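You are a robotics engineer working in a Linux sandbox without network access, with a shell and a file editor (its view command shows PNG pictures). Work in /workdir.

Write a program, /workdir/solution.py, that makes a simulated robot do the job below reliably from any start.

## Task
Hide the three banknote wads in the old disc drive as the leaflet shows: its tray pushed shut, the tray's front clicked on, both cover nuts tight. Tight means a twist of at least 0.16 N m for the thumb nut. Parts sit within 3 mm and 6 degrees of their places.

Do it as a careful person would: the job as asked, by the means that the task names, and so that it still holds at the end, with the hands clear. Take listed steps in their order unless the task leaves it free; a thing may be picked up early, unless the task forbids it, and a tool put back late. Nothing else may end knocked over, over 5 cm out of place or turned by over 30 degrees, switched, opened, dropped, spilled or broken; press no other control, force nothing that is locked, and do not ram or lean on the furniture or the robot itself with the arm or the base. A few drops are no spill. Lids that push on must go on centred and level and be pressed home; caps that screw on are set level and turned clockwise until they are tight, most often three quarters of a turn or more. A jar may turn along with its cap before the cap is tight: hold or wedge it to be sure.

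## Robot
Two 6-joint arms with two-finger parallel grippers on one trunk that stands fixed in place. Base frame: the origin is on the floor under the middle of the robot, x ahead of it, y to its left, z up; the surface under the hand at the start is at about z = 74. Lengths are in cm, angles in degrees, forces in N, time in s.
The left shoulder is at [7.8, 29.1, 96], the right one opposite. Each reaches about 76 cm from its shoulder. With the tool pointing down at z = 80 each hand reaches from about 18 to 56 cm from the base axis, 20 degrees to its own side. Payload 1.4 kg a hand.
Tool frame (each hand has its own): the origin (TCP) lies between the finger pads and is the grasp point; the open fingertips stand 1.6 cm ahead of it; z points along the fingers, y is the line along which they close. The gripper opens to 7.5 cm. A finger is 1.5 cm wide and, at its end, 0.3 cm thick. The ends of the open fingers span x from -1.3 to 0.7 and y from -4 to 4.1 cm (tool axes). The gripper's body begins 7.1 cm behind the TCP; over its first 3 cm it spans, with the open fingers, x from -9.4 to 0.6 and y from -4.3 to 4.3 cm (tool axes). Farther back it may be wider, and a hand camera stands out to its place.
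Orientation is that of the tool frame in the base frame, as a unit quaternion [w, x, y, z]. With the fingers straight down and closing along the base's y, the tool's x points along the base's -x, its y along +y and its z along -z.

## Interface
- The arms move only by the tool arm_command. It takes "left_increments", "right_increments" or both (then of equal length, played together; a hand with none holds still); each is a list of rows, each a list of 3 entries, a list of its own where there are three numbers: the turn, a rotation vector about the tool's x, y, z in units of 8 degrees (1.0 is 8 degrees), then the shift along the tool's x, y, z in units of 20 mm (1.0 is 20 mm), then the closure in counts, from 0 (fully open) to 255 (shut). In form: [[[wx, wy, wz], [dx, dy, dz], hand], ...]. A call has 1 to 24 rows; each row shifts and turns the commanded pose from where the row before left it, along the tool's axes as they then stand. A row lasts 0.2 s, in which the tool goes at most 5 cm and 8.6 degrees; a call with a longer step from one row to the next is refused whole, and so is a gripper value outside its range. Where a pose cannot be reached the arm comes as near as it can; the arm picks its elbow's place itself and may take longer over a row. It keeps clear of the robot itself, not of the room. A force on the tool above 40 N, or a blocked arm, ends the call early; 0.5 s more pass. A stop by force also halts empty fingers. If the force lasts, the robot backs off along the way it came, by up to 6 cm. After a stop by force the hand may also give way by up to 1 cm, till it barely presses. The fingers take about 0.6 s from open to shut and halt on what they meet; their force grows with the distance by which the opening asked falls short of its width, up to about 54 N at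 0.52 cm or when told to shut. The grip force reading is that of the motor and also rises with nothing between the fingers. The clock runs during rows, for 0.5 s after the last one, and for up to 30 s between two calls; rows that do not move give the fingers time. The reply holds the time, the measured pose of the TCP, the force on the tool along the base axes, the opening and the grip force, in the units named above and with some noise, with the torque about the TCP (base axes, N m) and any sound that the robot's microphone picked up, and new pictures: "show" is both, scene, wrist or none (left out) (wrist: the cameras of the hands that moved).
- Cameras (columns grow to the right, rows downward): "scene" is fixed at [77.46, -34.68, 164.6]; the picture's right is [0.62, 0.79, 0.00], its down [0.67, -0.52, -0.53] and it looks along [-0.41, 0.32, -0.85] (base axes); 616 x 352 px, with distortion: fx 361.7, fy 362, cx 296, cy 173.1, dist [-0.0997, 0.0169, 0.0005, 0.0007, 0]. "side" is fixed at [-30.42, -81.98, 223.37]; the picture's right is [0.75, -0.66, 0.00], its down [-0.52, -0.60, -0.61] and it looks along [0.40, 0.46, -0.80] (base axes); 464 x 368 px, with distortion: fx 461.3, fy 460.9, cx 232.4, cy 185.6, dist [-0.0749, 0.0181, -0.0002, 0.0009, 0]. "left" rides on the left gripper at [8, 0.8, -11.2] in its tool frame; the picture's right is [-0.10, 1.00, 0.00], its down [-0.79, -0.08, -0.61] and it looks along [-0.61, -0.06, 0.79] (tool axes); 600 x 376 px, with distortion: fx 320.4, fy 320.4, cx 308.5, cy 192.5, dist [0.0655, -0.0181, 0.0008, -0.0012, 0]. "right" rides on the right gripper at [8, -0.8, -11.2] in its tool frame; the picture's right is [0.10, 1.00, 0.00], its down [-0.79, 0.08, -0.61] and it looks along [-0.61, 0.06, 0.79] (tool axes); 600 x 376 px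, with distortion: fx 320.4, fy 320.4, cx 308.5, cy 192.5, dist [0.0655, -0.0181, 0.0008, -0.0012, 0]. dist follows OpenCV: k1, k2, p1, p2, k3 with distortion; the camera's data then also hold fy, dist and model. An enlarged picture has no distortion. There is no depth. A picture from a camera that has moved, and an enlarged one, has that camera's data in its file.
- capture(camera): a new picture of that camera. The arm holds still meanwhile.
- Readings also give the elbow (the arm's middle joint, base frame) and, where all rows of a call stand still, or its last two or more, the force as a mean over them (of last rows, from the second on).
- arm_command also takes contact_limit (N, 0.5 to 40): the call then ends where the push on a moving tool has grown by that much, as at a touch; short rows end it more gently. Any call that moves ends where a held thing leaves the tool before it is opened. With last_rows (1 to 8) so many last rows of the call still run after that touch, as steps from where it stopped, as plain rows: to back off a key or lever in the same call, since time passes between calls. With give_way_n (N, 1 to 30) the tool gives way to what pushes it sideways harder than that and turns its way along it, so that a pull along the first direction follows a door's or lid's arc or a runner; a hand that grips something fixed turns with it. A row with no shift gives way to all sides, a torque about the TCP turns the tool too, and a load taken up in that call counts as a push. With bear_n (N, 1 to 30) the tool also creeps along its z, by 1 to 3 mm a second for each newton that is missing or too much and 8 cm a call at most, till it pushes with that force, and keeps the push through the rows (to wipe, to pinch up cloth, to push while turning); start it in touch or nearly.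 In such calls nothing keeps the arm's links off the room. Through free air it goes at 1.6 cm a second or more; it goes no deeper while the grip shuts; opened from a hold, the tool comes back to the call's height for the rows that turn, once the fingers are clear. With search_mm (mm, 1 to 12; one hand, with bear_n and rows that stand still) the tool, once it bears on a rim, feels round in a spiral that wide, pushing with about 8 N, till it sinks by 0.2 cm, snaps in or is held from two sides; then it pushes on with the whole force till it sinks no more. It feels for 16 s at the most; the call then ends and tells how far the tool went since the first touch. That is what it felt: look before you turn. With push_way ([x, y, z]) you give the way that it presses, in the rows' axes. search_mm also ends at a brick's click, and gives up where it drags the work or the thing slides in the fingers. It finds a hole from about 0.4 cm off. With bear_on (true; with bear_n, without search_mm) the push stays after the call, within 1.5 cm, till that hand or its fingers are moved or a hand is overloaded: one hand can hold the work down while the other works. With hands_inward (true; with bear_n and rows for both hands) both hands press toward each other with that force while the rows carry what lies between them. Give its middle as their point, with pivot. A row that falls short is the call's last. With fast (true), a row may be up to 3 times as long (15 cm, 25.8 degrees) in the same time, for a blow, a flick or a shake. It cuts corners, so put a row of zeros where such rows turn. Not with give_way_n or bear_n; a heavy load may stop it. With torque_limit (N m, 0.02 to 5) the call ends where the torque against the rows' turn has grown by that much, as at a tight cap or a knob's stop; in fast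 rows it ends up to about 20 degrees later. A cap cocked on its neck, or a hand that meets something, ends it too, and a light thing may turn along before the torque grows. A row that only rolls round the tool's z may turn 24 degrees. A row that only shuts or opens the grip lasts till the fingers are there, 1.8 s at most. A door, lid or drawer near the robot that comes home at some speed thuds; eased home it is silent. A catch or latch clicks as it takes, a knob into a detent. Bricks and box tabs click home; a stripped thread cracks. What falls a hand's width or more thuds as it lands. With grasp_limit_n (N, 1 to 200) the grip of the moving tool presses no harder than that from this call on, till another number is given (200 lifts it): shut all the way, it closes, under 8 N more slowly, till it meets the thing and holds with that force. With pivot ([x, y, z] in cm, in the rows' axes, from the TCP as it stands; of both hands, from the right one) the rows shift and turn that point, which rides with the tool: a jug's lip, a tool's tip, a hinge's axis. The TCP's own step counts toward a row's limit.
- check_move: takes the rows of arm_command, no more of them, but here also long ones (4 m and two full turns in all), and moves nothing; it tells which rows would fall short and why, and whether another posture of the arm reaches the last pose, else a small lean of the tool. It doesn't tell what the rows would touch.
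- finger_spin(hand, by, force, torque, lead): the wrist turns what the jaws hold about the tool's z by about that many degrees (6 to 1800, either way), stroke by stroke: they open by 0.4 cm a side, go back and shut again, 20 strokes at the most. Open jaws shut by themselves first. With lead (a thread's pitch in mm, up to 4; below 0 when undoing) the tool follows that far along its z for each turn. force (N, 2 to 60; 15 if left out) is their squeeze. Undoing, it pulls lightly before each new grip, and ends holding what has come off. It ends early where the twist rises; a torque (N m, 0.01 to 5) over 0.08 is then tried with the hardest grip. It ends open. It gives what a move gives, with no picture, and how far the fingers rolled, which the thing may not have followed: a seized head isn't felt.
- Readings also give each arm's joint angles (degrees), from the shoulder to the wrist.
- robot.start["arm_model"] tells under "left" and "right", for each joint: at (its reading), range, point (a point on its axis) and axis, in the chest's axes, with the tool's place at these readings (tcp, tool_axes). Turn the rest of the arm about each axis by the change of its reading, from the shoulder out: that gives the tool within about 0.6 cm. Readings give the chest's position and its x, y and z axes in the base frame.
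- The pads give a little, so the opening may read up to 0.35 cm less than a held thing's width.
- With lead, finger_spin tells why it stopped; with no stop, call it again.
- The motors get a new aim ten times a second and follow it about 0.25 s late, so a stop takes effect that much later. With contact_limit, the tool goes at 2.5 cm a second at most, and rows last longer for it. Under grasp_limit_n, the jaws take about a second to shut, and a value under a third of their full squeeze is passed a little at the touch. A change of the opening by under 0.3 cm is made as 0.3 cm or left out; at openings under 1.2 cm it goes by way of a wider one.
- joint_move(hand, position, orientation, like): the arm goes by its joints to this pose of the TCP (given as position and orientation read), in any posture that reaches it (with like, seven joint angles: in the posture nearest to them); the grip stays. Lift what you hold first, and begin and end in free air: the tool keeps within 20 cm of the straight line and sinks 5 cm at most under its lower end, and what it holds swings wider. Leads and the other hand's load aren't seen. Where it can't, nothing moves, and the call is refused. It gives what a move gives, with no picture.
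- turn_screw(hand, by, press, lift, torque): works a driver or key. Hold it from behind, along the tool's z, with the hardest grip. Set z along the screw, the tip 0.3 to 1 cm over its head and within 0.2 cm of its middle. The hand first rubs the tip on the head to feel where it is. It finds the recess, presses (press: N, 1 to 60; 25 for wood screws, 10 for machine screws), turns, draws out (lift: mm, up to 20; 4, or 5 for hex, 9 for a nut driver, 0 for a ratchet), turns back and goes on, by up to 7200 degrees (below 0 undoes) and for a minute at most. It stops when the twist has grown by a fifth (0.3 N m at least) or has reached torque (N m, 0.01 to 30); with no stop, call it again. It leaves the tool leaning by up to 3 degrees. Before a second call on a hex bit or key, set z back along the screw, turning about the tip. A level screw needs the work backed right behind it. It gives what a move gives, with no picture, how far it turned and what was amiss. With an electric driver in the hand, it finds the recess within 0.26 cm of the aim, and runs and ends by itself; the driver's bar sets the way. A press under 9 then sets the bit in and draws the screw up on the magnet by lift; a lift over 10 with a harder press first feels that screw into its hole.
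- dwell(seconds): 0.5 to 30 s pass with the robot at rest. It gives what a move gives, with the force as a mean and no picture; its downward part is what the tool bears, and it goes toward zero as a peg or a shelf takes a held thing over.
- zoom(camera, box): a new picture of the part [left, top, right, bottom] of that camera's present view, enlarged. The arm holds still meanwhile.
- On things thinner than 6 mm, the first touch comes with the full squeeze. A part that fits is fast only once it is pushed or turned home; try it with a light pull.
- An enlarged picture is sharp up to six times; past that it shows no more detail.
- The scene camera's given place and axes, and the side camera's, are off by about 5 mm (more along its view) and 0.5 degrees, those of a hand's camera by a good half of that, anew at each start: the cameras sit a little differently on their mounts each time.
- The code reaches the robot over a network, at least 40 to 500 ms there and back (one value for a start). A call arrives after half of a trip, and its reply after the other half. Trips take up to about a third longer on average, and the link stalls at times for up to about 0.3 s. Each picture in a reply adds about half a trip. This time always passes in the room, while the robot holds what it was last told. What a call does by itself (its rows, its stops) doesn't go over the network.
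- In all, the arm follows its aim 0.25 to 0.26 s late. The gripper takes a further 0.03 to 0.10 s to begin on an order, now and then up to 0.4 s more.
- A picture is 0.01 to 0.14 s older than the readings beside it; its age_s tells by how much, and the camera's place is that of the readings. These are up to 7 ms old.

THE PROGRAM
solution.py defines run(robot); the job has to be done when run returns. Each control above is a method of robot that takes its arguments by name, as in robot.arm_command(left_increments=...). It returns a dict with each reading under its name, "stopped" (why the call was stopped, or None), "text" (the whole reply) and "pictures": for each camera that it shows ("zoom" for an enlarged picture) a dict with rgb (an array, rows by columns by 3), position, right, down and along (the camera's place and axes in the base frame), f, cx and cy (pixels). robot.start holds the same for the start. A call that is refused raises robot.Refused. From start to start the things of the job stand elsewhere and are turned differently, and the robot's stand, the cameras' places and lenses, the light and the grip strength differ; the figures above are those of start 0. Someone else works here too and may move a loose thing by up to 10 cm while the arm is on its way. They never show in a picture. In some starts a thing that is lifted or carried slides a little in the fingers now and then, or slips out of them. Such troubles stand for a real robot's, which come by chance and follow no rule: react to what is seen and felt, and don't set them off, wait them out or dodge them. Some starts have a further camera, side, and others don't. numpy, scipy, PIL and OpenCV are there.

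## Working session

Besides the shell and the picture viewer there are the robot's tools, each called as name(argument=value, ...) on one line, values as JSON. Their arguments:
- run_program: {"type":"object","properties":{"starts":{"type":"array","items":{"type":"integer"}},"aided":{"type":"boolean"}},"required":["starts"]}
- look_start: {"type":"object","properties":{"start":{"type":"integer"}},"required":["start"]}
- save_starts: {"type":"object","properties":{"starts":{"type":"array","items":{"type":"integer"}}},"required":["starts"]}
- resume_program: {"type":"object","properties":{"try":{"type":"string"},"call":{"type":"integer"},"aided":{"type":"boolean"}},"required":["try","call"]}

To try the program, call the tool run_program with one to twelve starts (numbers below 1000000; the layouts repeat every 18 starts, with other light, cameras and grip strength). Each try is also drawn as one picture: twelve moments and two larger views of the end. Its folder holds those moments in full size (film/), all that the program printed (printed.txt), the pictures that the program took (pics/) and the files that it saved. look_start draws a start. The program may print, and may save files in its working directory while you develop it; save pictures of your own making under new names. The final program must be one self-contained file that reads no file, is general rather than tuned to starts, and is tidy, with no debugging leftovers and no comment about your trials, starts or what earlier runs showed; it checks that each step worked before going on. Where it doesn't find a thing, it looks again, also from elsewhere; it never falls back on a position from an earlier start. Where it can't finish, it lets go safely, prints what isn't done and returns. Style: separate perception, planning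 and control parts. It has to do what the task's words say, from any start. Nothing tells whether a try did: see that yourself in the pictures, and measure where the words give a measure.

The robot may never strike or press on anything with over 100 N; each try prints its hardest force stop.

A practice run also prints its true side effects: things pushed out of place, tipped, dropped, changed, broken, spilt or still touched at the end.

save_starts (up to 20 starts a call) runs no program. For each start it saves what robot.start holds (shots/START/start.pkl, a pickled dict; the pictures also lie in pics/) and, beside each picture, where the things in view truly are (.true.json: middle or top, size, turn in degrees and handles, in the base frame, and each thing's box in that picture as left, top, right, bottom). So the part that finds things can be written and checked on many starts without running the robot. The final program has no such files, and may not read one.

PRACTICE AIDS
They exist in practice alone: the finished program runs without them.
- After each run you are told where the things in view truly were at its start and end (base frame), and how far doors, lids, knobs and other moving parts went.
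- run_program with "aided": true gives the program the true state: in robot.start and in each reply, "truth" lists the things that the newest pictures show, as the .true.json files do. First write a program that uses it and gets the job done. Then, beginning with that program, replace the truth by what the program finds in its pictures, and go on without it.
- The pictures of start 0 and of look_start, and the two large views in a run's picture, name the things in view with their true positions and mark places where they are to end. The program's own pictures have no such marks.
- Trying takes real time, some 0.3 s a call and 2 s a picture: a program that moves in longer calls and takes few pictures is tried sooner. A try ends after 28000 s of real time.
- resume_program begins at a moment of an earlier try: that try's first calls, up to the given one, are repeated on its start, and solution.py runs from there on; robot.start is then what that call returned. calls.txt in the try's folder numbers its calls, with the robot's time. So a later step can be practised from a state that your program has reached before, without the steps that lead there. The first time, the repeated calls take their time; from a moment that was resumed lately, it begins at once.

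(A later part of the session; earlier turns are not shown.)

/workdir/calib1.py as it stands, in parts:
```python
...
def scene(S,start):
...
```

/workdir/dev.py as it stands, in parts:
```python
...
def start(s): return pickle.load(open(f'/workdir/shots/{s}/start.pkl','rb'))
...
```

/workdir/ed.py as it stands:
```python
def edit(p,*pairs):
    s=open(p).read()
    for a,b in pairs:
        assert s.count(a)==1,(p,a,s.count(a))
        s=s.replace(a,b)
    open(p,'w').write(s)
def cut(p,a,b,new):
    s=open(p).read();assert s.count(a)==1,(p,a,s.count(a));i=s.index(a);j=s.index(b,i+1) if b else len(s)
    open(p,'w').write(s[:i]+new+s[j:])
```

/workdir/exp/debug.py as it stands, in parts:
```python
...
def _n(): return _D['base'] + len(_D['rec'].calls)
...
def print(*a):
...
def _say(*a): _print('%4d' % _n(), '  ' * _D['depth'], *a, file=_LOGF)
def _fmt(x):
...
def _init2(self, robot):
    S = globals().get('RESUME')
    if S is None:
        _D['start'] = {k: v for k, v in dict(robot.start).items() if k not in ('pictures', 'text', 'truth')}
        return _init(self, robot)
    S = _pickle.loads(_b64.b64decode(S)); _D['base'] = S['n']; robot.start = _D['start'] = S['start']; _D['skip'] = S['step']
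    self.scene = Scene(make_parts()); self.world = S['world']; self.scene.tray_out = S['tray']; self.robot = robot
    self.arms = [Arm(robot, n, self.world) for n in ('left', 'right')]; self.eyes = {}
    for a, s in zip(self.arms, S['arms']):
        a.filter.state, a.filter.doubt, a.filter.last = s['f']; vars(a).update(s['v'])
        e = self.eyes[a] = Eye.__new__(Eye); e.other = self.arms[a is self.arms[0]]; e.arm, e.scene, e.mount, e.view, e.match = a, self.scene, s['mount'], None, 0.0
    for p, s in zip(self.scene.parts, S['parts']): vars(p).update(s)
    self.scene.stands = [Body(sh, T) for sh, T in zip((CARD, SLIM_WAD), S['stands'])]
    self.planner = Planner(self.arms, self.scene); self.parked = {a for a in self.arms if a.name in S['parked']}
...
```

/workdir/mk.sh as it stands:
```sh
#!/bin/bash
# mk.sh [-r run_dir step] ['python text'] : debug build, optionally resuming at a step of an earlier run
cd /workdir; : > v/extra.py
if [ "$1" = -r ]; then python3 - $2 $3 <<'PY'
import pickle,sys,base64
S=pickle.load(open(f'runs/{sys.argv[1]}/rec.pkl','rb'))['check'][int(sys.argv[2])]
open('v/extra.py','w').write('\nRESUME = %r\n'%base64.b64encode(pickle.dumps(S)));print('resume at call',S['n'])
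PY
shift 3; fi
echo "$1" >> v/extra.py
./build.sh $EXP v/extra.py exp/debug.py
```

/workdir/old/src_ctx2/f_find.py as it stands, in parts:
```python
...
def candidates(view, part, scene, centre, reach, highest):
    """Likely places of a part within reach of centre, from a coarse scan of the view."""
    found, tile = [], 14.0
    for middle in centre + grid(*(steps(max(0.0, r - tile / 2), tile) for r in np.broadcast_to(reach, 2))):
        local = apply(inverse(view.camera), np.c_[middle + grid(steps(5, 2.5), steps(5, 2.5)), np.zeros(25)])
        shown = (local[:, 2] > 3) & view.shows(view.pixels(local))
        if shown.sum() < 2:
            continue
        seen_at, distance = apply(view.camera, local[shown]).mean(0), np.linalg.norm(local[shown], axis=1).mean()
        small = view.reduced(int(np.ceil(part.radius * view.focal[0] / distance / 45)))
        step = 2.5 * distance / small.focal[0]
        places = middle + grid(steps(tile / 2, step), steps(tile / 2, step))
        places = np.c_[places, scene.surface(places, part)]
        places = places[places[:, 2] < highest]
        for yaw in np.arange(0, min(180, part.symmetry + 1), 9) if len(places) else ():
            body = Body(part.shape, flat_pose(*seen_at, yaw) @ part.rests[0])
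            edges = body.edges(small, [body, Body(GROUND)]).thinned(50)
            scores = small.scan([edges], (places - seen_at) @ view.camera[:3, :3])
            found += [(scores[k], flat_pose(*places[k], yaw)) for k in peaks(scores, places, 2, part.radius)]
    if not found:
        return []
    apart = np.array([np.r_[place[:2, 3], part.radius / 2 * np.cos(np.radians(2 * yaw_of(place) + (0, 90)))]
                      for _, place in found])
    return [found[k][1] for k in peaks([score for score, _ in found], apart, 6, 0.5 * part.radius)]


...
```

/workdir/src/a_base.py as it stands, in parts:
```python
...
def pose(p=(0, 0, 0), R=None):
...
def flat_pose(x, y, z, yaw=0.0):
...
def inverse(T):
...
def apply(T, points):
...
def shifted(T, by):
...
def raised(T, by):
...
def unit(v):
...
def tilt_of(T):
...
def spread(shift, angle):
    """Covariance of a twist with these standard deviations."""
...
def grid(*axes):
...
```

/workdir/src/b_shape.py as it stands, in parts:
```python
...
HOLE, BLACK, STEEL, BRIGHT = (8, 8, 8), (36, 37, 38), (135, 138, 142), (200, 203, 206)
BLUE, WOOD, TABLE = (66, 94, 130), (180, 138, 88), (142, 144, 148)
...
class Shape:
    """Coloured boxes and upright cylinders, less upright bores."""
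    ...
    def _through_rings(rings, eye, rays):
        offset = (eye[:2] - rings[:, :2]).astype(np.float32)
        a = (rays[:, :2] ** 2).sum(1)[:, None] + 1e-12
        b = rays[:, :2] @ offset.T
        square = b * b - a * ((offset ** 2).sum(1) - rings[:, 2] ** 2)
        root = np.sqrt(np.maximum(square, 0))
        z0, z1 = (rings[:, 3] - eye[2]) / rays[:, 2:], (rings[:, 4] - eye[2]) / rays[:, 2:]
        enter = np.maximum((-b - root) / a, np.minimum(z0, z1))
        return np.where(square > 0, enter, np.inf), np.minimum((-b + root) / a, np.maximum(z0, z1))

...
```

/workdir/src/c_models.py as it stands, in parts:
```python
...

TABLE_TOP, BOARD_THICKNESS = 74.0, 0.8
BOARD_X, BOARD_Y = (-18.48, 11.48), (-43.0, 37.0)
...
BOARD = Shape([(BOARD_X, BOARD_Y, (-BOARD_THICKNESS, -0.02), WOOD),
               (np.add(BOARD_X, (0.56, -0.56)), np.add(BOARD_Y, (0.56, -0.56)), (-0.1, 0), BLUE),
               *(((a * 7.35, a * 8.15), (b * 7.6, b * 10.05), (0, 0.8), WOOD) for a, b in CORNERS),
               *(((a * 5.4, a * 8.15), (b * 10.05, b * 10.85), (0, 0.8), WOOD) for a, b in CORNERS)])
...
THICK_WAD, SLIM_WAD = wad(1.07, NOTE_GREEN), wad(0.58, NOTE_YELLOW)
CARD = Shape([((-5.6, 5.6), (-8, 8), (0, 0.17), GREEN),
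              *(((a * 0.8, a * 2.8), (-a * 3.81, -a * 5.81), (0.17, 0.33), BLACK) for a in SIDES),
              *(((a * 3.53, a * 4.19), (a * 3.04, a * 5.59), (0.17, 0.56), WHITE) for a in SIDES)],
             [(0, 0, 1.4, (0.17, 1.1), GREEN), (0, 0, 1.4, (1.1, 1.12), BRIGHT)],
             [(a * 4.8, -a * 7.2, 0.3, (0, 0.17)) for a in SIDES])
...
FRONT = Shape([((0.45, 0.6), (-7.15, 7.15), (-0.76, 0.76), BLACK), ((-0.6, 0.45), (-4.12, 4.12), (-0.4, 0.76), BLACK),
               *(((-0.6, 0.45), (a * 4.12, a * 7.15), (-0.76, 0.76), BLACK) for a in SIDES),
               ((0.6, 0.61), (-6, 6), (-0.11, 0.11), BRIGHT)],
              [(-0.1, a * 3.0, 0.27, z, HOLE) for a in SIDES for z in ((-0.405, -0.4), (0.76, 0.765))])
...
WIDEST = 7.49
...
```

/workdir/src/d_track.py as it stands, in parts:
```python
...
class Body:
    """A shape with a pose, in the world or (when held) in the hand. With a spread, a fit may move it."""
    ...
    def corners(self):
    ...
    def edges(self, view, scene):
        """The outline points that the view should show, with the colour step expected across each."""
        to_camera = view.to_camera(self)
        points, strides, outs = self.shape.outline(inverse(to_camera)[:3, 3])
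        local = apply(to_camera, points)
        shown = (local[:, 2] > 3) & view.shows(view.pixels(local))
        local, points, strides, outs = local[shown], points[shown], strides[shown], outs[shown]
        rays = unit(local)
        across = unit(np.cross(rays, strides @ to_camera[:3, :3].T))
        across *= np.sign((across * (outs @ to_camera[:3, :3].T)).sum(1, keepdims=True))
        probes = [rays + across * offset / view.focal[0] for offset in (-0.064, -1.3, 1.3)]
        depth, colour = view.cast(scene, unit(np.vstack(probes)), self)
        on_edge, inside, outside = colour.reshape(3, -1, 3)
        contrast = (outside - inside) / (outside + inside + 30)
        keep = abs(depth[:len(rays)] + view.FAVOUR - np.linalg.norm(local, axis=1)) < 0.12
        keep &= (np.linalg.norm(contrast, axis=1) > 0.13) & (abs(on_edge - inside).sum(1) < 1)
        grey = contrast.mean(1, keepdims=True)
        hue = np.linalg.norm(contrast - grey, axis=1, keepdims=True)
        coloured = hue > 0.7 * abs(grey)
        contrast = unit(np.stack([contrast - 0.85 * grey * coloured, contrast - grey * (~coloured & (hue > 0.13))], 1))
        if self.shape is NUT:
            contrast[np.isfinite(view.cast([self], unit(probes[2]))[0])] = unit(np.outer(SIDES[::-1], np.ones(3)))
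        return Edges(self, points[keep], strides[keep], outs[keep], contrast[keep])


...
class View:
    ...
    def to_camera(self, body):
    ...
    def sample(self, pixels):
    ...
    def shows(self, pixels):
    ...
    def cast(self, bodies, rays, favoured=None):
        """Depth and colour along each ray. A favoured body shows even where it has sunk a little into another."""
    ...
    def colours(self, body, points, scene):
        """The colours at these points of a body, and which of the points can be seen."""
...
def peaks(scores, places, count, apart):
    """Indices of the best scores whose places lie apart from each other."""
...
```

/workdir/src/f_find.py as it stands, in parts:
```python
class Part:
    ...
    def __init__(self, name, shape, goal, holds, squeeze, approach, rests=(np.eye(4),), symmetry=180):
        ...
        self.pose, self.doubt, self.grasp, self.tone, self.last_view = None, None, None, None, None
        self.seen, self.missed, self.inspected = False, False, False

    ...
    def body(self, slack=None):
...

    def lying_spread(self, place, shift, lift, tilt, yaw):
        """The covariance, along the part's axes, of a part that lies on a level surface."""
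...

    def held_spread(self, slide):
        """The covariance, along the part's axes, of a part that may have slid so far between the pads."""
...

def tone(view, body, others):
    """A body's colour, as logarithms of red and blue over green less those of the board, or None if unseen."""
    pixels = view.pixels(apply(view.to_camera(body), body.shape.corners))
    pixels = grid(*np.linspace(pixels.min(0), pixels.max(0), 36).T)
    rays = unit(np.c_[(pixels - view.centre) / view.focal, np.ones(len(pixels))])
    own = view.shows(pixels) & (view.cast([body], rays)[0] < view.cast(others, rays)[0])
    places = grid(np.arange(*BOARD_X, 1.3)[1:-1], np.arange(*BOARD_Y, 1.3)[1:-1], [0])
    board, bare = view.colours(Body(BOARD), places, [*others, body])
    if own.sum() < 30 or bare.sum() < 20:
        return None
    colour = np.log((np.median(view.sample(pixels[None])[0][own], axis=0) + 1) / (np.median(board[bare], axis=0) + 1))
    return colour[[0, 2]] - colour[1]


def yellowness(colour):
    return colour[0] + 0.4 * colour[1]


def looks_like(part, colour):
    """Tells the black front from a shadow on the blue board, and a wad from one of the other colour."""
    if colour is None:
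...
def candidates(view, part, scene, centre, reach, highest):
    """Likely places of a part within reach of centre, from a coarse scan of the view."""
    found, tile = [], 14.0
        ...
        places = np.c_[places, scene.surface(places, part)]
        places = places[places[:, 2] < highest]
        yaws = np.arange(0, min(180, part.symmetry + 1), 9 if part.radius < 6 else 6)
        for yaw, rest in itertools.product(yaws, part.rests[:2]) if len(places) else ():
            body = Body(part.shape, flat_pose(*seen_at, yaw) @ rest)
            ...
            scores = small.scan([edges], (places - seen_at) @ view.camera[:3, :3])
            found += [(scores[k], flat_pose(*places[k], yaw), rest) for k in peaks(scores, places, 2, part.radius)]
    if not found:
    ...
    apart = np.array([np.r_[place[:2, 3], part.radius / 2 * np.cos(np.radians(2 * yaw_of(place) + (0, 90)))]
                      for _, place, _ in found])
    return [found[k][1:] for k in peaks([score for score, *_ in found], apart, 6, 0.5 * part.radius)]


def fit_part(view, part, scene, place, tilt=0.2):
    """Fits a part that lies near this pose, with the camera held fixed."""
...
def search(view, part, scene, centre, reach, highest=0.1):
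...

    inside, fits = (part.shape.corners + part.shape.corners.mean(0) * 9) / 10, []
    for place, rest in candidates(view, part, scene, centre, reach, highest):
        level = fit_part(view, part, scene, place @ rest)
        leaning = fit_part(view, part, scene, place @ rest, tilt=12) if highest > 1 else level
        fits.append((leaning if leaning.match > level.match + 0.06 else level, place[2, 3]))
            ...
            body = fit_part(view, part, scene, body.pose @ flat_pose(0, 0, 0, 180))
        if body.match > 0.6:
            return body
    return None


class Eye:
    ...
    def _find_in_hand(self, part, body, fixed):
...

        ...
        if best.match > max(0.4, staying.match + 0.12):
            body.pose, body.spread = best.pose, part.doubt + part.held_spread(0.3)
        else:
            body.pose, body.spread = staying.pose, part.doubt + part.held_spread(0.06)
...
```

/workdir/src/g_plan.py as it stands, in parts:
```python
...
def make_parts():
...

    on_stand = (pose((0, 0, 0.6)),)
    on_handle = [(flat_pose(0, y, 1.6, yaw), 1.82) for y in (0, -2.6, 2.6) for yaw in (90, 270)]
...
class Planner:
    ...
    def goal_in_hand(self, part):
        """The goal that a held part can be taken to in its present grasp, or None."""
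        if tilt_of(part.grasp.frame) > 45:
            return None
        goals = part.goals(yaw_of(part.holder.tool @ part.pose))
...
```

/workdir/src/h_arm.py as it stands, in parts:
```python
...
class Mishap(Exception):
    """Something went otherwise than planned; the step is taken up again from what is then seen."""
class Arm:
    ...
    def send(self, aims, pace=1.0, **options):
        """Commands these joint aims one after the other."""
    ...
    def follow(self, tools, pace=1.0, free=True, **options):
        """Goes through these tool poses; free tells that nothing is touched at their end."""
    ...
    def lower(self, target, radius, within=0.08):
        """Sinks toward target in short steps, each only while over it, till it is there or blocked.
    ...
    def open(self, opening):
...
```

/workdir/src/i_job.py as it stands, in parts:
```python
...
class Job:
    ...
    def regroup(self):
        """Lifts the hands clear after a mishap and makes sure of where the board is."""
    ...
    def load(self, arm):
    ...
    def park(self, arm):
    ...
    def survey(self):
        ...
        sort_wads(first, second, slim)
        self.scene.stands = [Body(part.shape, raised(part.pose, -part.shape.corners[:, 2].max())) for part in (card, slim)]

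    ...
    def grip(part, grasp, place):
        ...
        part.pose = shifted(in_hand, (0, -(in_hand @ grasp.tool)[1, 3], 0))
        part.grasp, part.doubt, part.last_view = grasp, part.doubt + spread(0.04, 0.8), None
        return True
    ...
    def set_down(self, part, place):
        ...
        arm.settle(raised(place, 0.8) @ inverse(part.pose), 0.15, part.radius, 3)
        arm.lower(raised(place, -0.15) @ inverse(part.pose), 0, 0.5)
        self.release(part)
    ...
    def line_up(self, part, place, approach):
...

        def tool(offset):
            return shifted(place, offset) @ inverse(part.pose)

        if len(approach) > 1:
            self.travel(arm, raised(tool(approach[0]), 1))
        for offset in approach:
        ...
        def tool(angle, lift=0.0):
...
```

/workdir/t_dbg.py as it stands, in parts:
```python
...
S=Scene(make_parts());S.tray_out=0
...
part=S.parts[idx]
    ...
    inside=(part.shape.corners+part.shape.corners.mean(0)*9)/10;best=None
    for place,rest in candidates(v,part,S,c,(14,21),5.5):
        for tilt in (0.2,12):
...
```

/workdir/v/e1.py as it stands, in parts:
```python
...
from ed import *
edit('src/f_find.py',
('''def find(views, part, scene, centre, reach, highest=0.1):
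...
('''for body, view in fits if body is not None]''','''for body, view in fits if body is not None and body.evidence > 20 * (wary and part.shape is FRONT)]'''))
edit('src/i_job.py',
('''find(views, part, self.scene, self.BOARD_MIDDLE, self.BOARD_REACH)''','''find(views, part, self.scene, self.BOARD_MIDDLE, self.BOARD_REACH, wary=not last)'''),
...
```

```bash
cd /workdir && python3 - <<'E'
from ed import edit,cut
edit('src/b_shape.py',
('''        offset = (eye[:2] - rings[:, :2]).astype(np.float32)
        a =''','''        offset, rays = eye[:2] - rings[:, :2], rays.astype(float)
        a ='''))
edit('src/d_track.py',("for offset in (-0.064, -1.3, 1.3)]","for offset in (-0.01, -1.3, 1.3)]"))
edit('src/f_find.py',
('''        for yaw, rest in itertools.product(yaws, part.rests[:2]) if len(places) else ():''','''        for yaw, rest in itertools.product(yaws, part.rests[:3]) if len(places) else ():'''),
('''found += [(scores[k], flat_pose(*places[k], yaw), rest) for k''','''found += [(scores[k], flat_pose(*places[k], yaw)) for k'''),
('''                      for _, place, _ in found])
    return [found[k][1:] for k in peaks([score for score, *_ in found], apart, 6, 0.5 * part.radius)]''',
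'''                      for _, place in found])
    return [found[k][1] for k in peaks([score for score, _ in found], apart, 6, 0.5 * part.radius)]'''),
('''    for place, rest in candidates(view, part, scene, centre, reach, highest):
        level = fit_part(view, part, scene, place @ rest)
''','''    for place, rest in itertools.product(candidates(view, part, scene, centre, reach, highest), part.rests[:3]):
        level = fit_part(view, part, scene, place @ rest)
'''),
("self.seen, self.missed, self.inspected = False, False, False","self.seen, self.missed, self.inspected, self.slid = False, False, False, False"),
("            body.pose, body.spread = best.pose, part.doubt + part.held_spread(0.3)\n","            body.pose, body.spread, part.slid = best.pose, part.doubt + part.held_spread(0.3), True\n"),
('''    def lying_spread(self''','''    def stand(self):
        """The room taken by the rails that the part lies on at first."""
        (x0, y0, _), (x1, y1, _) = self.shape.corners[[0, -1]]
        return Body(Shape([((x0, x1), (y0, y1), (-STAND_HEIGHT, -0.05), WOOD)]), self.pose)

    def is_unsure(self):
        """Whether it has slid in the hand and is too slender for the hand's camera to tell just how."""
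        return self.slid and self.shape is FRONT

    def lying_spread(self'''))
edit('src/c_models.py',("TABLE_TOP, BOARD_THICKNESS = 74.0, 0.8","TABLE_TOP, BOARD_THICKNESS, STAND_HEIGHT = 74.0, 0.8, 0.6"))
edit('src/g_plan.py',("on_stand = (pose((0, 0, 0.6)),)","on_stand = (pose((0, 0, STAND_HEIGHT)),)"),
("        if tilt_of(part.grasp.frame) > 45:\n","        if tilt_of(part.grasp.frame) > 45 or part.is_unsure():\n"))
edit('src/i_job.py',
("self.scene.stands = [Body(part.shape, raised(part.pose, -part.shape.corners[:, 2].max())) for part in (card, slim)]","self.scene.stands = [card.stand(), slim.stand()]"),
("part.grasp, part.doubt, part.last_view = grasp, part.doubt + spread(0.04, 0.8), None","part.grasp, part.doubt, part.last_view, part.slid = grasp, part.doubt + spread(0.04, 0.8), None, False"),
('''        def tool(offset):
            return shifted(place, offset) @ inverse(part.pose)
''','''        def tool(offset):
            if part.is_unsure():
                raise Mishap(f"the {part.name} has slid in the fingers")
            return shifted(place, offset) @ inverse(part.pose)
'''),
("arm.lower(raised(place, -0.15) @ inverse(part.pose), 0, 0.5)","arm.lower(raised(place, -0.15 - 0.4 * part.slid) @ inverse(part.pose), 0, 0.5)"))
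edit('exp/debug.py',("self.scene.stands = [Body(sh, T) for sh, T in zip((CARD, SLIM_WAD), S['stands'])]","self.scene.stands = [Body(sh, T) for sh, T in zip((p.stand().shape for p in self.scene.parts[2:4]), S['stands'])] if S['stands'] else []"))
edit('t_dbg.py',("for place,rest in candidates(v,part,S,c,(14,21),5.5):","for place,rest in itertools.product(candidates(v,part,S,c,(14,21),5.5),part.rests[:3]):"))
E
OMP_NUM_THREADS=1 python3 t_refind.py 031_start41 4 441 443 445 453; cat t_evid.py; cat t_plan.py
```

```text
441 right (array([ -0.45, -12.82,   0.6 ]), -90, 90, np.float64(0.68), np.float64(10.2)) 5
443 right (array([9.22, 4.69, 0.76]), 0, 0, np.float64(0.8), np.float64(16.1)) 6
445 right (array([ 5.8 , -3.06,  3.81]), -1, 0, np.float64(0.75), np.float64(13.2)) 7
453 right (array([ 6.01, -2.62,  3.76]), 0, 0, np.float64(0.7), np.float64(14.7)) 5
from dev import *
for run in sys.argv[1:]:
    R=pickle.load(open(f'runs/{run}/rec.pkl','rb'));S=Scene(make_parts());V=[]
    for L in R['log']:
        if L['n']>4: break
        pic=(R['calls'][L['k']][2] if L['k']>=0 else R['start'])['pictures'][L['arm']]
        v=View(pic,L['carrier'],L['mount']);v.hide_gripper(L['opening']);V.append(v)
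    o=[]
    for i in (5,2,0,1,3,4,6,7):
        p=S.parts[i];F=[search(v,p,S,np.array((-3.5,-3.)),(20,42)) for v in V];F=sorted([b for b in F if b],key=lambda b:-b.evidence)
        if F: p.pose=F[0].pose
        o.append(p.name.split()[-1]+' '+'/'.join(f"{b.evidence:.0f}{'' if np.linalg.norm((b.pose-F[0].pose)[:2,3])<1 else '?'}" for b in F))
    print(run,' | '.join(o),flush=True)
from dev import *
class R: pass
for s in map(int,sys.argv[1:]):
    st=start(s);T=truth(s);O=np.r_[[x for x in T if x['name']=='old disc drive'][0]['centre'][:2],74.8]
    r=R();r.start=st;arms=[Arm(r,h,pose(O)) for h in ('left','right')];S=Scene(make_parts());P=Planner(arms,S)
    names=['green','green','card','slim','front','cover','nut','nut'];used=[]
    dflt={'card':(4,-33.5),'cover':(2,25.15),'nut':(-14,-19.5),'slim':(-11,-33),'green':(-12.7,30.5)}
    for p,n in zip(S.parts,names):
        c=sorted([t for t in T if n in t['name'] and t not in used],key=lambda t:t['centre'][1])
        if c: t=c[0];used.append(t);xy=np.array(t['centre'][:2])-O[:2];yaw=t['yaw']+90
        else: xy=dflt[n];yaw=0;t={}
        p.pose=flat_pose(*xy,.68 if n in('card','slim') else 0,yaw)
        if n=='front': p.pose=flat_pose(*xy,0,yaw-90)@FACE_UP if t.get('tilt',0)>45 else flat_pose(-14.15,0,.76,180)
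        if n in('card','slim'): S.stands.append(Body(p.shape,raised(p.pose,-p.shape.corners[:,2].max())))
    o=[];t=time.time()
    for p,n in zip(S.parts,names):
        if n=='slim':S.tray_out=0
        x=n
        if n=='front':
            m=p.pose[:3,3];place=flat_pose(0,0,0,yaw_of(p.pose));across=place[:3,0]*-np.sign(place[0,0])
            x+=' views '+''.join((lambda a:a.name[0] if a else '-')(P.viewpoint(p.body().corners(),m+unit(across*side+UP)*22)[0]) for side in (.7,-.7,1.1,-.3))
        if n=='front' and p.rest_at(p.pose) is not UPRIGHT:
            t1=time.time();g,g2,place=P.turn_over(p)
            if g is None:x+=' NOROLL';p.pose=flat_pose(-14.15,0,.76,180)
            else:
                x+=f"\n   over {time.time()-t1:.1f}s {g.arm.name[0]}{g.pitch:+d} y{g.frame[1,3]} {g.arm.filter.joints(p.pose@g.tool).round()} {g.arm.filter.joints(place@g.tool).round()} -> {g2.pitch:+d} {g2.arm.filter.joints(place@g2.tool).round()} @{place[:3,3]+O} z{(place@g.tool)[:3,2]} {(place@g2.tool)[:3,2]}"
                p.grasp=g2;p.pose=inverse(g2.tool);gl=P.goal_in_hand(p);st=P.place_aside(p);p.grasp=None;p.pose=st
                x+=f" direct={gl is not None} aside({st[0,3]:.0f},{st[1,3]:.0f},{yaw_of(st):.0f})\n  "
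        for k in range(3):
            g,place,final=P.transfer(p)
            if g is None: x+=' NONE';p.pose=p.goal;break
            el=[g.arm.filter.joints(Q@g.tool)[2] for Q in (p.pose,place)]
            x+=f" {g.arm.name[0]}{g.pitch:+d}h{yaw_of(place@g.tool):.0f}e{el[0]:.0f}/{el[1]:.0f}"
            p.pose=place
            if final:break
            x+=f"@({place[0,3]:.0f},{place[1,3]:.0f})"
        if n=='nut':g,h,sp=P.stroke(p);x+=f' S{g.arm.name[0]}{g.pitch:+d}h{h}/{sp}'
        o.append(x)
    v=''.join((lambda a:a.name[0] if a else '-')(P.viewpoint(grid((x-6,x+6),(y-18,y+18),[0]),(x,y,0)+unit(np.array([-.4,0,1]))*36,[a])[0]) for x in (-12,2) for a,y in zip(arms,(19,-22)))
    print(s,O[:2],round(time.time()-t),v,' | '.join(o),flush=True)
```

```bash
cd /workdir && python3 - <<'E'
from ed import edit,cut
cut('src/f_find.py','def tone(view, body, others):','def yellowness','''def tone(view, body, others):
    """A body's colour, as logarithms of red and blue over green less those of the board.

    It is None where most of the body is hidden or would look just like what lies behind it.
    """
    pixels = view.pixels(apply(view.to_camera(body), body.shape.corners))
    pixels = grid(*np.linspace(pixels.min(0), pixels.max(0), 36).T)
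    rays = unit(np.c_[(pixels - view.centre) / view.focal, np.ones(len(pixels))])
    (depth, paint), (other_depth, other_paint) = view.cast([body], rays), view.cast(others, rays)
    within = view.shows(pixels) & np.isfinite(depth)
    own = within & (depth < other_depth) & (abs(paint - other_paint).sum(1) > 30)
    places = grid(np.arange(*BOARD_X, 1.3)[1:-1], np.arange(*BOARD_Y, 1.3)[1:-1], [0])
    board, bare = view.colours(Body(BOARD), places, [*others, body])
    if own.sum() < max(30, 0.35 * within.sum()) or bare.sum() < 20:
        return None
    colour = np.log((np.median(view.sample(pixels[None])[0][own], axis=0) + 1) / (np.median(board[bare], axis=0) + 1))
    return colour[[0, 2]] - colour[1]


''')
edit('t_plan.py',("S.stands.append(Body(p.shape,raised(p.pose,-p.shape.corners[:,2].max())))","S.stands.append(p.stand())"))
E
OMP_NUM_THREADS=1 python3 t_refind.py 031_start41 4 441 443 445 453 &  OMP_NUM_THREADS=1 python3 t_dbg.py 031_start41 4 0 -10.66 441 443 | grep "true\|==" | awk 'NR<10 || (NR>17 && NR<27)'; wait
```

```text
== 441
  true? [-0.68 -12.96 0.76 y-89.6 t0.0] m0.38 ev-3 [ 0.14 -0.37]
  true? [-0.68 -12.96 0.76 y90.4 t0.0] m0.44 ev-1 [ 0.14 -0.37]
  true? [-0.45 -12.77 0.60 y-90.1 t90.0] m0.43 ev-1 [ 0.14 -0.38]
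  true? [-0.45 -12.77 0.60 y89.8 t90.0] m0.35 ev-7 [ 0.13 -0.38]
  true? [-0.44 -12.82 0.60 y-89.6 t90.0] m0.69 ev11 [ 0.14 -0.38]
  true? [-0.45 -12.77 0.60 y90.0 t90.0] m0.58 ev7 [ 0.13 -0.37]
  true? [-0.68 -13.00 0.76 y-89.4 t180.0] m0.46 ev0 [ 0.14 -0.37]
  true? [-0.68 -12.96 0.76 y90.4 t180.0] m0.39 ev-3 [ 0.14 -0.37]
== 443
  true? [-0.54 -12.97 0.76 y-89.5 t0.0] m0.39 ev-4 [ 0.12 -0.35]
  true? [-0.54 -12.97 0.76 y90.5 t0.0] m0.43 ev-1 [ 0.12 -0.36]
  true? [-0.51 -12.60 0.60 y-92.2 t90.0] m0.27 ev-12 [ 0.12 -0.36]
  true? [-0.51 -12.60 0.60 y87.8 t90.0] m0.27 ev-12 [ 0.12 -0.36]
  true? [-0.54 -12.82 0.60 y-89.4 t90.0] m0.59 ev9 [ 0.12 -0.36]
  true? [-0.54 -12.75 0.60 y91.2 t90.0] m0.53 ev6 [ 0.12 -0.37]
  true? [-0.54 -12.99 0.76 y-89.5 t180.0] m0.43 ev-2 [ 0.12 -0.36]
  true? [-0.54 -12.97 0.76 y90.5 t180.0] m0.39 ev-4 [ 0.12 -0.35]
441 right (array([ -0.45, -12.82,   0.6 ]), -90, 90, np.float64(0.68), np.float64(10.2)) 5
443 right None 6
445 right (array([ 5.8 , -3.06,  3.81]), -1, 0, np.float64(0.75), np.float64(13.2)) 7
453 right (array([ 6.01, -2.62,  3.76]), 0, 0, np.float64(0.7), np.float64(14.7)) 5
```

View /workdir/v/a.png

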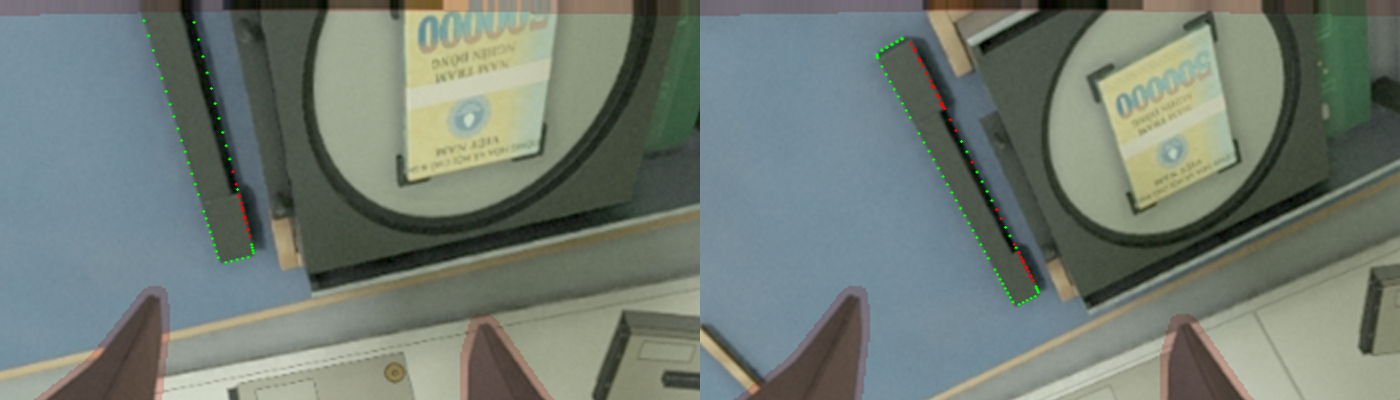

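```bash
cd /workdir && python3 - <<'E'
from ed import edit,cut
edit('src/f_find.py',
('''    own = within & (depth < other_depth) & (abs(paint - other_paint).sum(1) > 30)
''','''    alike = (abs(paint - other_paint).sum(1) < 30) | ((other_paint == STEEL).all(1) & (body.shape is FRONT))
    own = within & (depth < other_depth) & ~alike
'''),
("    It is None where most of the body is hidden or would look just like what lies behind it.","    It is None where most of the body is hidden or would look like what lies behind it, as black does on shaded steel."),
("        if body.match > 0.6:\n","        if body.match > (0.5 if part.shape is FRONT else 0.6):\n"))
E
(OMP_NUM_THREADS=1 python3 t_refind.py 031_start41 4 330 441 443 445 448 451 453 456 459;  OMP_NUM_THREADS=1 python3 t_evid.py 031_start{49,36,38} ) > v/g1.txt & OMP_NUM_THREADS=1 python3 t_evid.py 031_start{39,41,48} 030_start{37,40,46} > v/g2.txt; wait; cat v/g1.txt v/g2.txt
```

```text
330 right (array([-14.46,  -0.03,   1.02]), -3, 77, np.float64(0.93), np.float64(37.6)) 6
441 right (array([ -0.45, -12.82,   0.6 ]), -90, 90, np.float64(0.68), np.float64(10.2)) 5
443 right (array([ 12.97, -13.5 ,  -0.04]), -4, 0, np.float64(0.55), np.float64(6.2)) 5
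445 right None 7
448 left None 6
451 right (array([ 12.64, -14.29,  -0.04]), -3, 0, np.float64(0.76), np.float64(9.3)) 6
453 right (array([ -0.42, -12.84,   0.6 ]), -90, 90, np.float64(0.78), np.float64(11.3)) 5
456 left None 3
459 right (array([ -0.5 , -12.86,   0.6 ]), -90, 90, np.float64(0.81), np.float64(31.6)) 5
031_start49 cover 46/27 | card  | wad 37/32/17?/12? | wad 36/29/17?/12? | wad 27/20 | front 26/25/21/19 | nut 6/5/5? | nut 5/4/4
031_start36 cover 64/43/33 | card 21 | wad 30/19?/15? | wad 22/19?/15? | wad 28/26 | front 48/43/25/10? | nut 5/5? | nut 5/5
031_start38 cover 45/33/25 | card  | wad 32/22?/16?/16? | wad 32/22/16?/16? | wad 25/22 | front 27/27/27/22 | nut 6/5?/4? | nut 5/4/4
031_start39 cover 47/38/24 | card 16/15 | wad 30/28/22?/19? | wad 23/22/21/19? | wad 26/19 | front 27/25/24/20 | nut 6/5/4 | nut 6/5/4
031_start41 cover 46/30 | card 17 | wad 26/25?/16? | wad 25/20/16? | wad 25 | front 27/24/19 | nut 5/5/5 | nut 5/4
031_start48 cover 58/48/36 | card 22 | wad 40/36?/16? | wad 36/31/16? | wad 25 | front 28/26/17/16 | nut 5/4? | nut 4/4
030_start37 cover 62/43/32 | card 34 | wad 29/16? | wad 24/16? | wad 24 | front 27/12/7? | nut 3 | nut 3
030_start40 cover 46/43 | card  | wad 24/23?/16? | wad 23/23/16? | wad 26 | front 24/22/14/14 | nut 5/5/4? | nut 4/4
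030_start46 cover 44/21/4? | card  | wad 29/16?/16?/12? | wad 23/16/16?/12? | wad 25/21 | front 40/35/28/16 | nut 3/3?/2? | nut 3/3/3
```

```bash
cd /workdir && python3 - <<'E'
from ed import edit,cut
edit('src/f_find.py',("        places = places[places[:, 2] < highest]\n","        places = places[(places[:, 2] < highest) & (places[:, 0] < BOARD_X[1] - 1)]\n"))
E
cat > exp/drop.py <<'E'

# development only: lets go of each part once or twice in mid carry, skips the running down of the nuts, goes on after failures
_rng = {}
_drops = {}
_travel0 = Job.travel
def _truth(job, part):
    for name, kw, r in job.robot.calls[::-1][:1]:
        key = {'thick wad': 'green', 'circuit card': 'card', 'slim wad': 'slim', 'tray front': 'front', 'cover': 'cover', 'thumb nut': 'nut'}[part.name]
        for t in r.get('truth') or []:
            if key in t['name'] and 'centre' in t:
                p = apply(inverse(job.world), t['centre']) if 'O' not in _rng else np.array(t['centre']) - _rng['O']
                _say('TRUTH', t['name'], p, 'yaw', t.get('yaw', 0) + 90, 'tilt', t.get('tilt'))
def _travel1(self, arm, target, alone=True):
    part = self.load(arm)
    if 'r' not in _rng:
        _rng['r'] = np.random.default_rng(int(abs(self.world[0, 3] * 1e4)) + globals().get('SEED', 0))
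        for t in self.robot.start.get('truth') or []:
            if t['name'] == 'old disc drive': _rng['O'] = np.r_[t['centre'][:2], 74.8]
    k = self.scene.parts.index(part) if part else None
    if part is None or _drops.get(k, 0) >= DROPS.get(k, 0) or _rng['r'].random() > 0.75: return _travel0(self, arm, target, alone)
    _drops[k] = _drops.get(k, 0) + 1
    for other in self.arms:
        if other is not arm and alone: self.park(other)
    self.parked.discard(arm)
    route = self.planner.route(arm, target, part); n = max(1, int(len(route) * (1 - _rng['r'].random() ** 1.3)))
    arm.follow(route[:n]); _say('DROP', part.name, _fmt(arm.tool @ part.pose)); _print(_n(), 'DROP', part.name, _fmt(arm.tool @ part.pose))
    arm.closure = int(255 * (1 - min(WIDEST, part.grasp.width + 1.6) / WIDEST)); arm.follow(route[n:n + 2] or [route[-1]]); arm.send([arm.aim])
    arm.reply['stopped'] = 'the held thing left the tool'
    raise Mishap('test drop')
Job.travel = _travel1
_recover0 = Job.recover
def _recover1(self, part):
    try: _recover0(self, part)
    finally: _truth(self, part)
Job.recover = _recover1
Job.run_down = lambda self, nut: None
_persist0 = Job.persist
def _persist1(self, step):
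    try: return _persist0(self, step)
    except Unfinished as e:
        print('FAILED STEP', e)
        if globals().get('HALT'): raise
        self.regroup()
Job.persist = _persist1
E
cat mk.sh | tail -2; EXP=exp/drop.py ./mk.sh 'DROPS={0:1,1:1,2:1,3:1,4:2,5:1,6:2,7:2}'; python3 -c "
import json,glob;print(json.load(open(glob.glob('shots/0/pics/*scene.true.json')[0]))['things'][:8])" | cut -c1-1500
```

```text
echo "$1" >> v/extra.py
./build.sh $EXP v/extra.py exp/debug.py
2299 solution.py
[{'name': 'green banknote wad', 'centre': [30.6, 33.5, 75.3], 'size': [5.1, 6.5, 1.1], 'yaw': -90.0, 'tilt': 0, 'foot_top_z': [74.8, 75.9], 'box': [359, 98, 384, 119]}, {'name': 'green banknote wad', 'centre': [30.6, 24.5, 75.3], 'size': [5.1, 6.5, 1.1], 'yaw': -90.0, 'tilt': 0, 'foot_top_z': [74.8, 75.9], 'box': [338, 111, 364, 132]}, {'name': 'dummy circuit card', 'centre': [47.3, -30.5, 76.1], 'size': [16.0, 11.2, 1.2], 'yaw': -90.0, 'tilt': 0, 'foot_top_z': [75.5, 76.7], 'box': [195, 233, 273, 307]}, {'name': 'slim banknote wad', 'centre': [32.3, -30.0, 75.8], 'size': [5.1, 6.5, 0.6], 'yaw': -90.0, 'tilt': 0, 'foot_top_z': [75.5, 76.1], 'box': [191, 209, 219, 238]}, {'name': 'drive cover', 'centre': [45.3, 28.1, 76.1], 'size': [20.3, 15.1, 2.7], 'yaw': -90.0, 'tilt': 0, 'foot_top_z': [74.8, 77.5], 'box': [351, 114, 433, 181]}, {'name': 'tray front', 'centre': [28.8, 4.8, 75.4], 'size': [1.2, 14.4, 1.6], 'yaw': 13.0, 'tilt': 90, 'foot_top_z': [74.8, 76.0], 'box': [281, 132, 316, 168]}, {'name': 'thumb nut', 'centre': [29.3, -10.5, 75.5], 'size': [2.4, 2.3, 1.5], 'yaw': -90.0, 'tilt': 0, 'foot_top_z': [74.8, 76.3], 'box': [253, 172, 262, 181]}, {'name': 'thumb nut', 'centre': [30.8, -17.9, 75.5], 'size': [2.4, 2.3, 1.5], 'yaw': 38.0, 'tilt': 0, 'foot_top_z': [74.8, 76.3], 'box':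 [235, 190, 244, 199]}]
```

run_program(starts=[42,43,44,45], aided=true)

```text
start 42: the program ran to its end; ended at 1584 s after 844 calls; force stops 0; side effects: none; picture: runs/032_start42/film.png
truly, at the start (base frame, cm): green banknote wad middle [34.3, 33.5, 75.3], turned 1.0 degrees; green banknote wad middle [34.4, 22.6, 75.3], turned -128.0 degrees; dummy circuit card middle [52.3, -30.5, 76.1], turned -90.0 degrees; slim banknote wad middle [37.3, -30.0, 75.8], turned -90.0 degrees; drive cover middle [50.3, 28.1, 76.1], turned -90.0 degrees; tray front middle [33.0, 3.0, 75.4], turned 130.0 degrees; thumb nut middle [34.0, -12.5, 75.5], turned -166.0 degrees; thumb nut middle [34.3, -16.5, 75.5], turned -90.0 degrees; blue parts board middle [44.8, 0.0, 74.8], turned -90.0 degrees; old drive tray middle [48.3, -12.8, 78.0], slid to 12.5 (shut 0.0, open 12.5); old disc drive middle [48.3, 3.0, 77.3], turned -90.0 degrees; disc drive leaflet middle [73.6, 8.7, 87.3], turned -95.0 degrees
truly, at the end (base frame, cm): green banknote wad middle [48.3, 5.7, 75.6], turned -90.0 degrees; dummy circuit card middle [48.3, 2.4, 76.9], turned -90.0 degrees; slim banknote wad middle [48.3, -0.1, 78.1], turned -90.0 degrees; drive cover middle [45.4, 8.2, 79.9], turned -90.0 degrees; tray front middle [48.2, -7.6, 78.3], turned -90.0 degrees; thumb nut middle [45.7, -3.7, 79.0], turned 10.0 degrees; thumb nut middle [34.3, -16.5, 75.5], turned -90.0 degrees
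truly, parts that move: old drive tray slides from 0 (shut) to 125 (open) mm: 125 at the start, -0 to 125 on the way, 0.1 at the end
63 DROP thick wad [-8.37 27.10 7.64 y72.5 t0.4]
65 Starting over: test drop
140 DROP circuit card [3.47 -10.22 6.64 y0.1 t1.5]
142 Starting over: test drop
248 DROP slim wad [-1.93 -21.50 7.83 y0.2 t0.4]
250 Starting over: test drop
318 DROP tray front [-8.68 2.40 11.70 y98.8 t55.7]
320 Starting over: test drop
406 DROP tray front [-14.14 -3.59 7.82 y13.6 t6.9]
408 Starting over: test drop
502 Starting over: the tray front has slid in the fingers
535 Starting over: the tray front has slid in the fingers
565 Starting over: the tray front has slid in the fingers
646 snap
665 DROP cover [-2.89 5.09 6.39 y-0.2 t1.2]
667 Starting over: test drop
674 Starting over: the drive is not seen where it should be
682 Starting over: the drive is not seen where it should be
690 Starting over: the drive is not seen where it should be
698 Starting over: the drive is not seen where it should be
706 Starting over: the drive is not seen where it should be
714 Starting over: the drive is not seen where it should be
722 Starting over: the drive is not seen where it should be
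730 Starting over: the drive is not seen where it should be
730 FAILED STEP it went wrong again and again
736 FAILED STEP no hand can bring the thumb nut to its place
753 DROP thumb nut [-14.24 -15.50 3.21 y-0.1 t0.4]
755 Starting over: test drop
776 DROP thumb nut [-1.73 -2.98 11.68 y33.5 t0.6]
778 Starting over: test drop
784 Starting over: the drive is not seen where it should be
792 Starting over: the drive is not seen where it should be
801 Starting over: the drive is not seen where it should be
810 Starting over: the drive is not seen where it should be
819 Starting over: the drive is not seen where it should be
828 Starting over: the drive is not seen where it should be
837 Starting over: the drive is not seen where it should be
837 FAILED STEP it went wrong again and again
844 end 844 cpu 293

start 43: the program ran to its end; ended at 960 s after 663 calls; force stops 0; side effects: none; picture: runs/032_start43/film.png
truly, at the start (base frame, cm): green banknote wad middle [30.6, 28.5, 75.3], turned -90.0 degrees; green banknote wad middle [30.6, 19.5, 75.3], turned -90.0 degrees; dummy circuit card middle [47.3, -35.5, 76.1], turned -90.0 degrees; slim banknote wad middle [32.3, -35.0, 75.8], turned -90.0 degrees; drive cover middle [45.3, 23.1, 76.1], turned -90.0 degrees; tray front middle [27.5, -3.4, 75.4], turned -86.0 degrees; thumb nut middle [29.3, -15.5, 75.5], turned -90.0 degrees; thumb nut middle [29.3, -21.5, 75.5], turned -90.0 degrees; old disc drive middle [43.3, -2.0, 77.3], turned -90.0 degrees; old drive tray middle [43.3, -17.8, 78.0], slid to 12.5 (shut 0.0, open 12.5); blue parts board middle [39.8, -5.0, 74.8], turned -90.0 degrees
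truly, at the end (base frame, cm): green banknote wad middle [43.3, 0.6, 75.6], turned -90.0 degrees; green banknote wad middle [43.4, -6.4, 75.6], turned -90.0 degrees; dummy circuit card middle [43.3, -2.6, 76.9], turned -90.0 degrees; slim banknote wad middle [43.3, -5.0, 78.1], turned -90.0 degrees; drive cover middle [43.4, -1.9, 79.1], turned -90.0 degrees; tray front middle [43.3, -12.6, 78.3], turned -89.0 degrees; thumb nut middle [38.1, 6.8, 80.5], turned -167.0 degrees; thumb nut middle [48.5, 6.8, 80.5], turned 119.0 degrees
truly, parts that move: old drive tray slides from 0 (shut) to 125 (open) mm: 125 at the start, -0 to 125 on the way, 0 at the end
19 DROP thick wad [-8.88 18.02 7.53 y-0.2 t0.4]
21 Starting over: test drop
88 DROP thick wad [-1.29 16.67 8.23 y-0.2 t0.4]
90 Starting over: test drop
237 Starting over: stopped in row 11 (right hand): the held thing left the tool; the commanded pose is now the measured one
297 DROP tray front [-15.49 1.35 8.63 y143.1 t70.4]
299 Starting over: test drop
345 DROP tray front [-9.71 11.93 10.43 y-54.1 t19.3]
347 Starting over: test drop
441 snap
462 DROP cover [1.65 25.23 2.98 y-0.5 t1.4]
464 Starting over: test drop
579 DROP thumb nut [-7.66 -16.87 9.31 y-4.9 t1.3]
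580 thud
581 Starting over: test drop
600 DROP thumb nut [-7.85 -19.80 5.37 y0.1 t0.7]
602 Starting over: test drop
620 thud
620 Starting over: stopped in row 8 (right hand): the held thing left the tool; the commanded pose is now the measured one
663 end 663 cpu 131

start 44: the program ran to its end; ended at 2301 s after 1208 calls; force stops 0; side effects: none; picture: runs/032_start44/film.png
truly, at the start (base frame, cm): green banknote wad middle [36.7, 23.5, 75.3], turned -94.0 degrees; green banknote wad middle [35.6, 14.5, 75.3], turned -90.0 degrees; dummy circuit card middle [52.3, -40.5, 76.1], turned -90.0 degrees; slim banknote wad middle [37.3, -40.0, 75.8], turned -90.0 degrees; drive cover middle [50.3, 18.1, 76.1], turned -90.0 degrees; tray front middle [34.2, -7.0, 75.6], turned 180.0 degrees; thumb nut middle [34.3, -20.5, 75.5], turned -90.0 degrees; thumb nut middle [34.3, -26.5, 75.5], turned -90.0 degrees; old drive tray middle [48.3, -22.8, 78.0], slid to 12.5 (shut 0.0, open 12.5); blue parts board middle [44.8, -10.0, 74.8], turned -90.0 degrees; old disc drive middle [48.3, -7.0, 77.3], turned -90.0 degrees; disc drive leaflet middle [73.4, -10.3, 87.3], turned -95.0 degrees
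truly, at the end (base frame, cm): green banknote wad middle [48.3, -4.3, 75.6], turned -90.0 degrees; green banknote wad middle [48.3, -11.3, 75.6], turned -90.0 degrees; dummy circuit card middle [48.3, -7.6, 76.9], turned -90.0 degrees; slim banknote wad middle [48.3, -10.1, 78.1], turned -90.0 degrees; drive cover middle [48.3, -6.8, 79.1], turned -90.0 degrees; tray front middle [48.6, -23.8, 77.2], turned 90.0 degrees; thumb nut middle [43.0, 1.7, 80.5], turned 32.0 degrees; thumb nut middle [53.4, 1.7, 80.5], turned 120.0 degrees; old drive tray middle [48.3, -10.3, 78.0], slid to 0.0 (shut 0.0, open 12.5)
truly, parts that move: old drive tray slides from 0 (shut) to 125 (open) mm: 125 at the start, -0 to 125 on the way, 0 at the end
17 DROP thick wad [-12.49 21.89 4.07 y-0.2 t0.7]
19 Starting over: test drop
73 DROP thick wad [-0.33 7.82 7.13 y-0.8 t4.0]
75 Starting over: test drop
195 DROP circuit card [5.00 -20.98 6.47 y0.3 t0.8]
197 Starting over: test drop
307 DROP slim wad [-4.70 -25.82 7.16 y0.3 t0.1]
309 Starting over: test drop
393 DROP tray front [-1.17 -10.13 7.58 y-101.6 t0.1]
395 Starting over: test drop
423 Starting over: the tray front is not seen where it was
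449 Starting over: the tray front is not seen where it was
475 Starting over: the tray front is not seen where it was
501 Starting over: the tray front is not seen where it was
527 Starting over: the tray front is not seen where it was
553 Starting over: the tray front is not seen where it was
579 Starting over: the tray front is not seen where it was
605 Starting over: the tray front is not seen where it was
605 FAILED STEP it went wrong again and again
916 DROP cover [-5.61 21.76 7.09 y0.2 t1.0]
918 Starting over: test drop
1024 DROP thumb nut [-9.93 -9.18 7.86 y33.4 t1.7]
1026 Starting over: test drop
1045 DROP thumb nut [-6.75 -0.45 7.57 y47.7 t5.1]
1047 Starting over: test drop
1123 DROP thumb nut [3.38 -1.87 8.68 y-20.8 t3.9]
1125 Starting over: test drop
1151 DROP thumb nut [5.05 -0.59 8.30 y11.0 t0.3]
1153 Starting over: test drop
1208 end 1208 cpu 668

start 45: the program ran to its end; ended at 746 s after 486 calls; force stops 0; side effects: none; picture: runs/032_start45/film.png
truly, at the start (base frame, cm): green banknote wad middle [35.6, 28.5, 75.3], turned -90.0 degrees; green banknote wad middle [35.6, 19.5, 75.3], turned -90.0 degrees; dummy circuit card middle [52.3, -35.5, 76.1], turned -90.0 degrees; slim banknote wad middle [37.3, -35.0, 75.8], turned -90.0 degrees; drive cover middle [50.3, 23.1, 76.1], turned -90.0 degrees; tray front middle [34.2, -2.0, 75.6], turned -180.0 degrees; thumb nut middle [34.3, -15.5, 75.5], turned -90.0 degrees; thumb nut middle [32.7, -21.1, 75.5], turned -90.0 degrees; old drive tray middle [48.3, -17.8, 78.0], slid to 12.5 (shut 0.0, open 12.5); blue parts board middle [44.8, -5.0, 74.8], turned -90.0 degrees; old disc drive middle [48.3, -2.0, 77.3], turned -90.0 degrees
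truly, at the end (base frame, cm): green banknote wad middle [48.2, 9.8, 77.3], turned -47.0 degrees; green banknote wad middle [48.2, -6.4, 75.6], turned -90.0 degrees; dummy circuit card middle [48.3, -2.5, 76.9], turned -90.0 degrees; slim banknote wad middle [48.2, -5.0, 78.1], turned -89.0 degrees; drive cover middle [39.2, -1.5, 78.6], turned -88.0 degrees; tray front middle [48.3, -12.6, 78.3], turned -90.0 degrees; thumb nut middle [34.3, -15.5, 75.5], turned -90.0 degrees; thumb nut middle [32.7, -21.1, 75.5], turned -90.0 degrees
truly, parts that move: old drive tray slides from 0 (shut) to 125 (open) mm: 125 at the start, -0 to 125 on the way, 0 at the end
20 DROP thick wad [-10.32 19.37 7.23 y0.2 t0.2]
22 Starting over: test drop
110 DROP thick wad [-0.58 12.46 7.93 y-0.1 t0.6]
112 Starting over: test drop
137 FAILED STEP the thick wad was lost from sight
153 DROP circuit card [3.89 -11.77 10.07 y0.1 t0.6]
155 Starting over: test drop
255 DROP slim wad [0.67 -7.25 7.24 y0.1 t0.3]
257 Starting over: test drop
398 snap
416 DROP cover [-6.44 0.21 7.80 y-0.2 t0.8]
418 Starting over: test drop
424 Starting over: the drive is not seen where it should be
432 Starting over: the drive is not seen where it should be
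440 Starting over: the drive is not seen where it should be
448 Starting over: the drive is not seen where it should be
456 Starting over: the drive is not seen where it should be
464 Starting over: the drive is not seen where it should be
472 Starting over: the drive is not seen where it should be
480 Starting over: the drive is not seen where it should be
480 FAILED STEP it went wrong again and again
486 FAILED STEP no hand can bring the thumb nut to its place
486 FAILED STEP no hand can bring the thumb nut to its place
486 end 486 cpu 175
```

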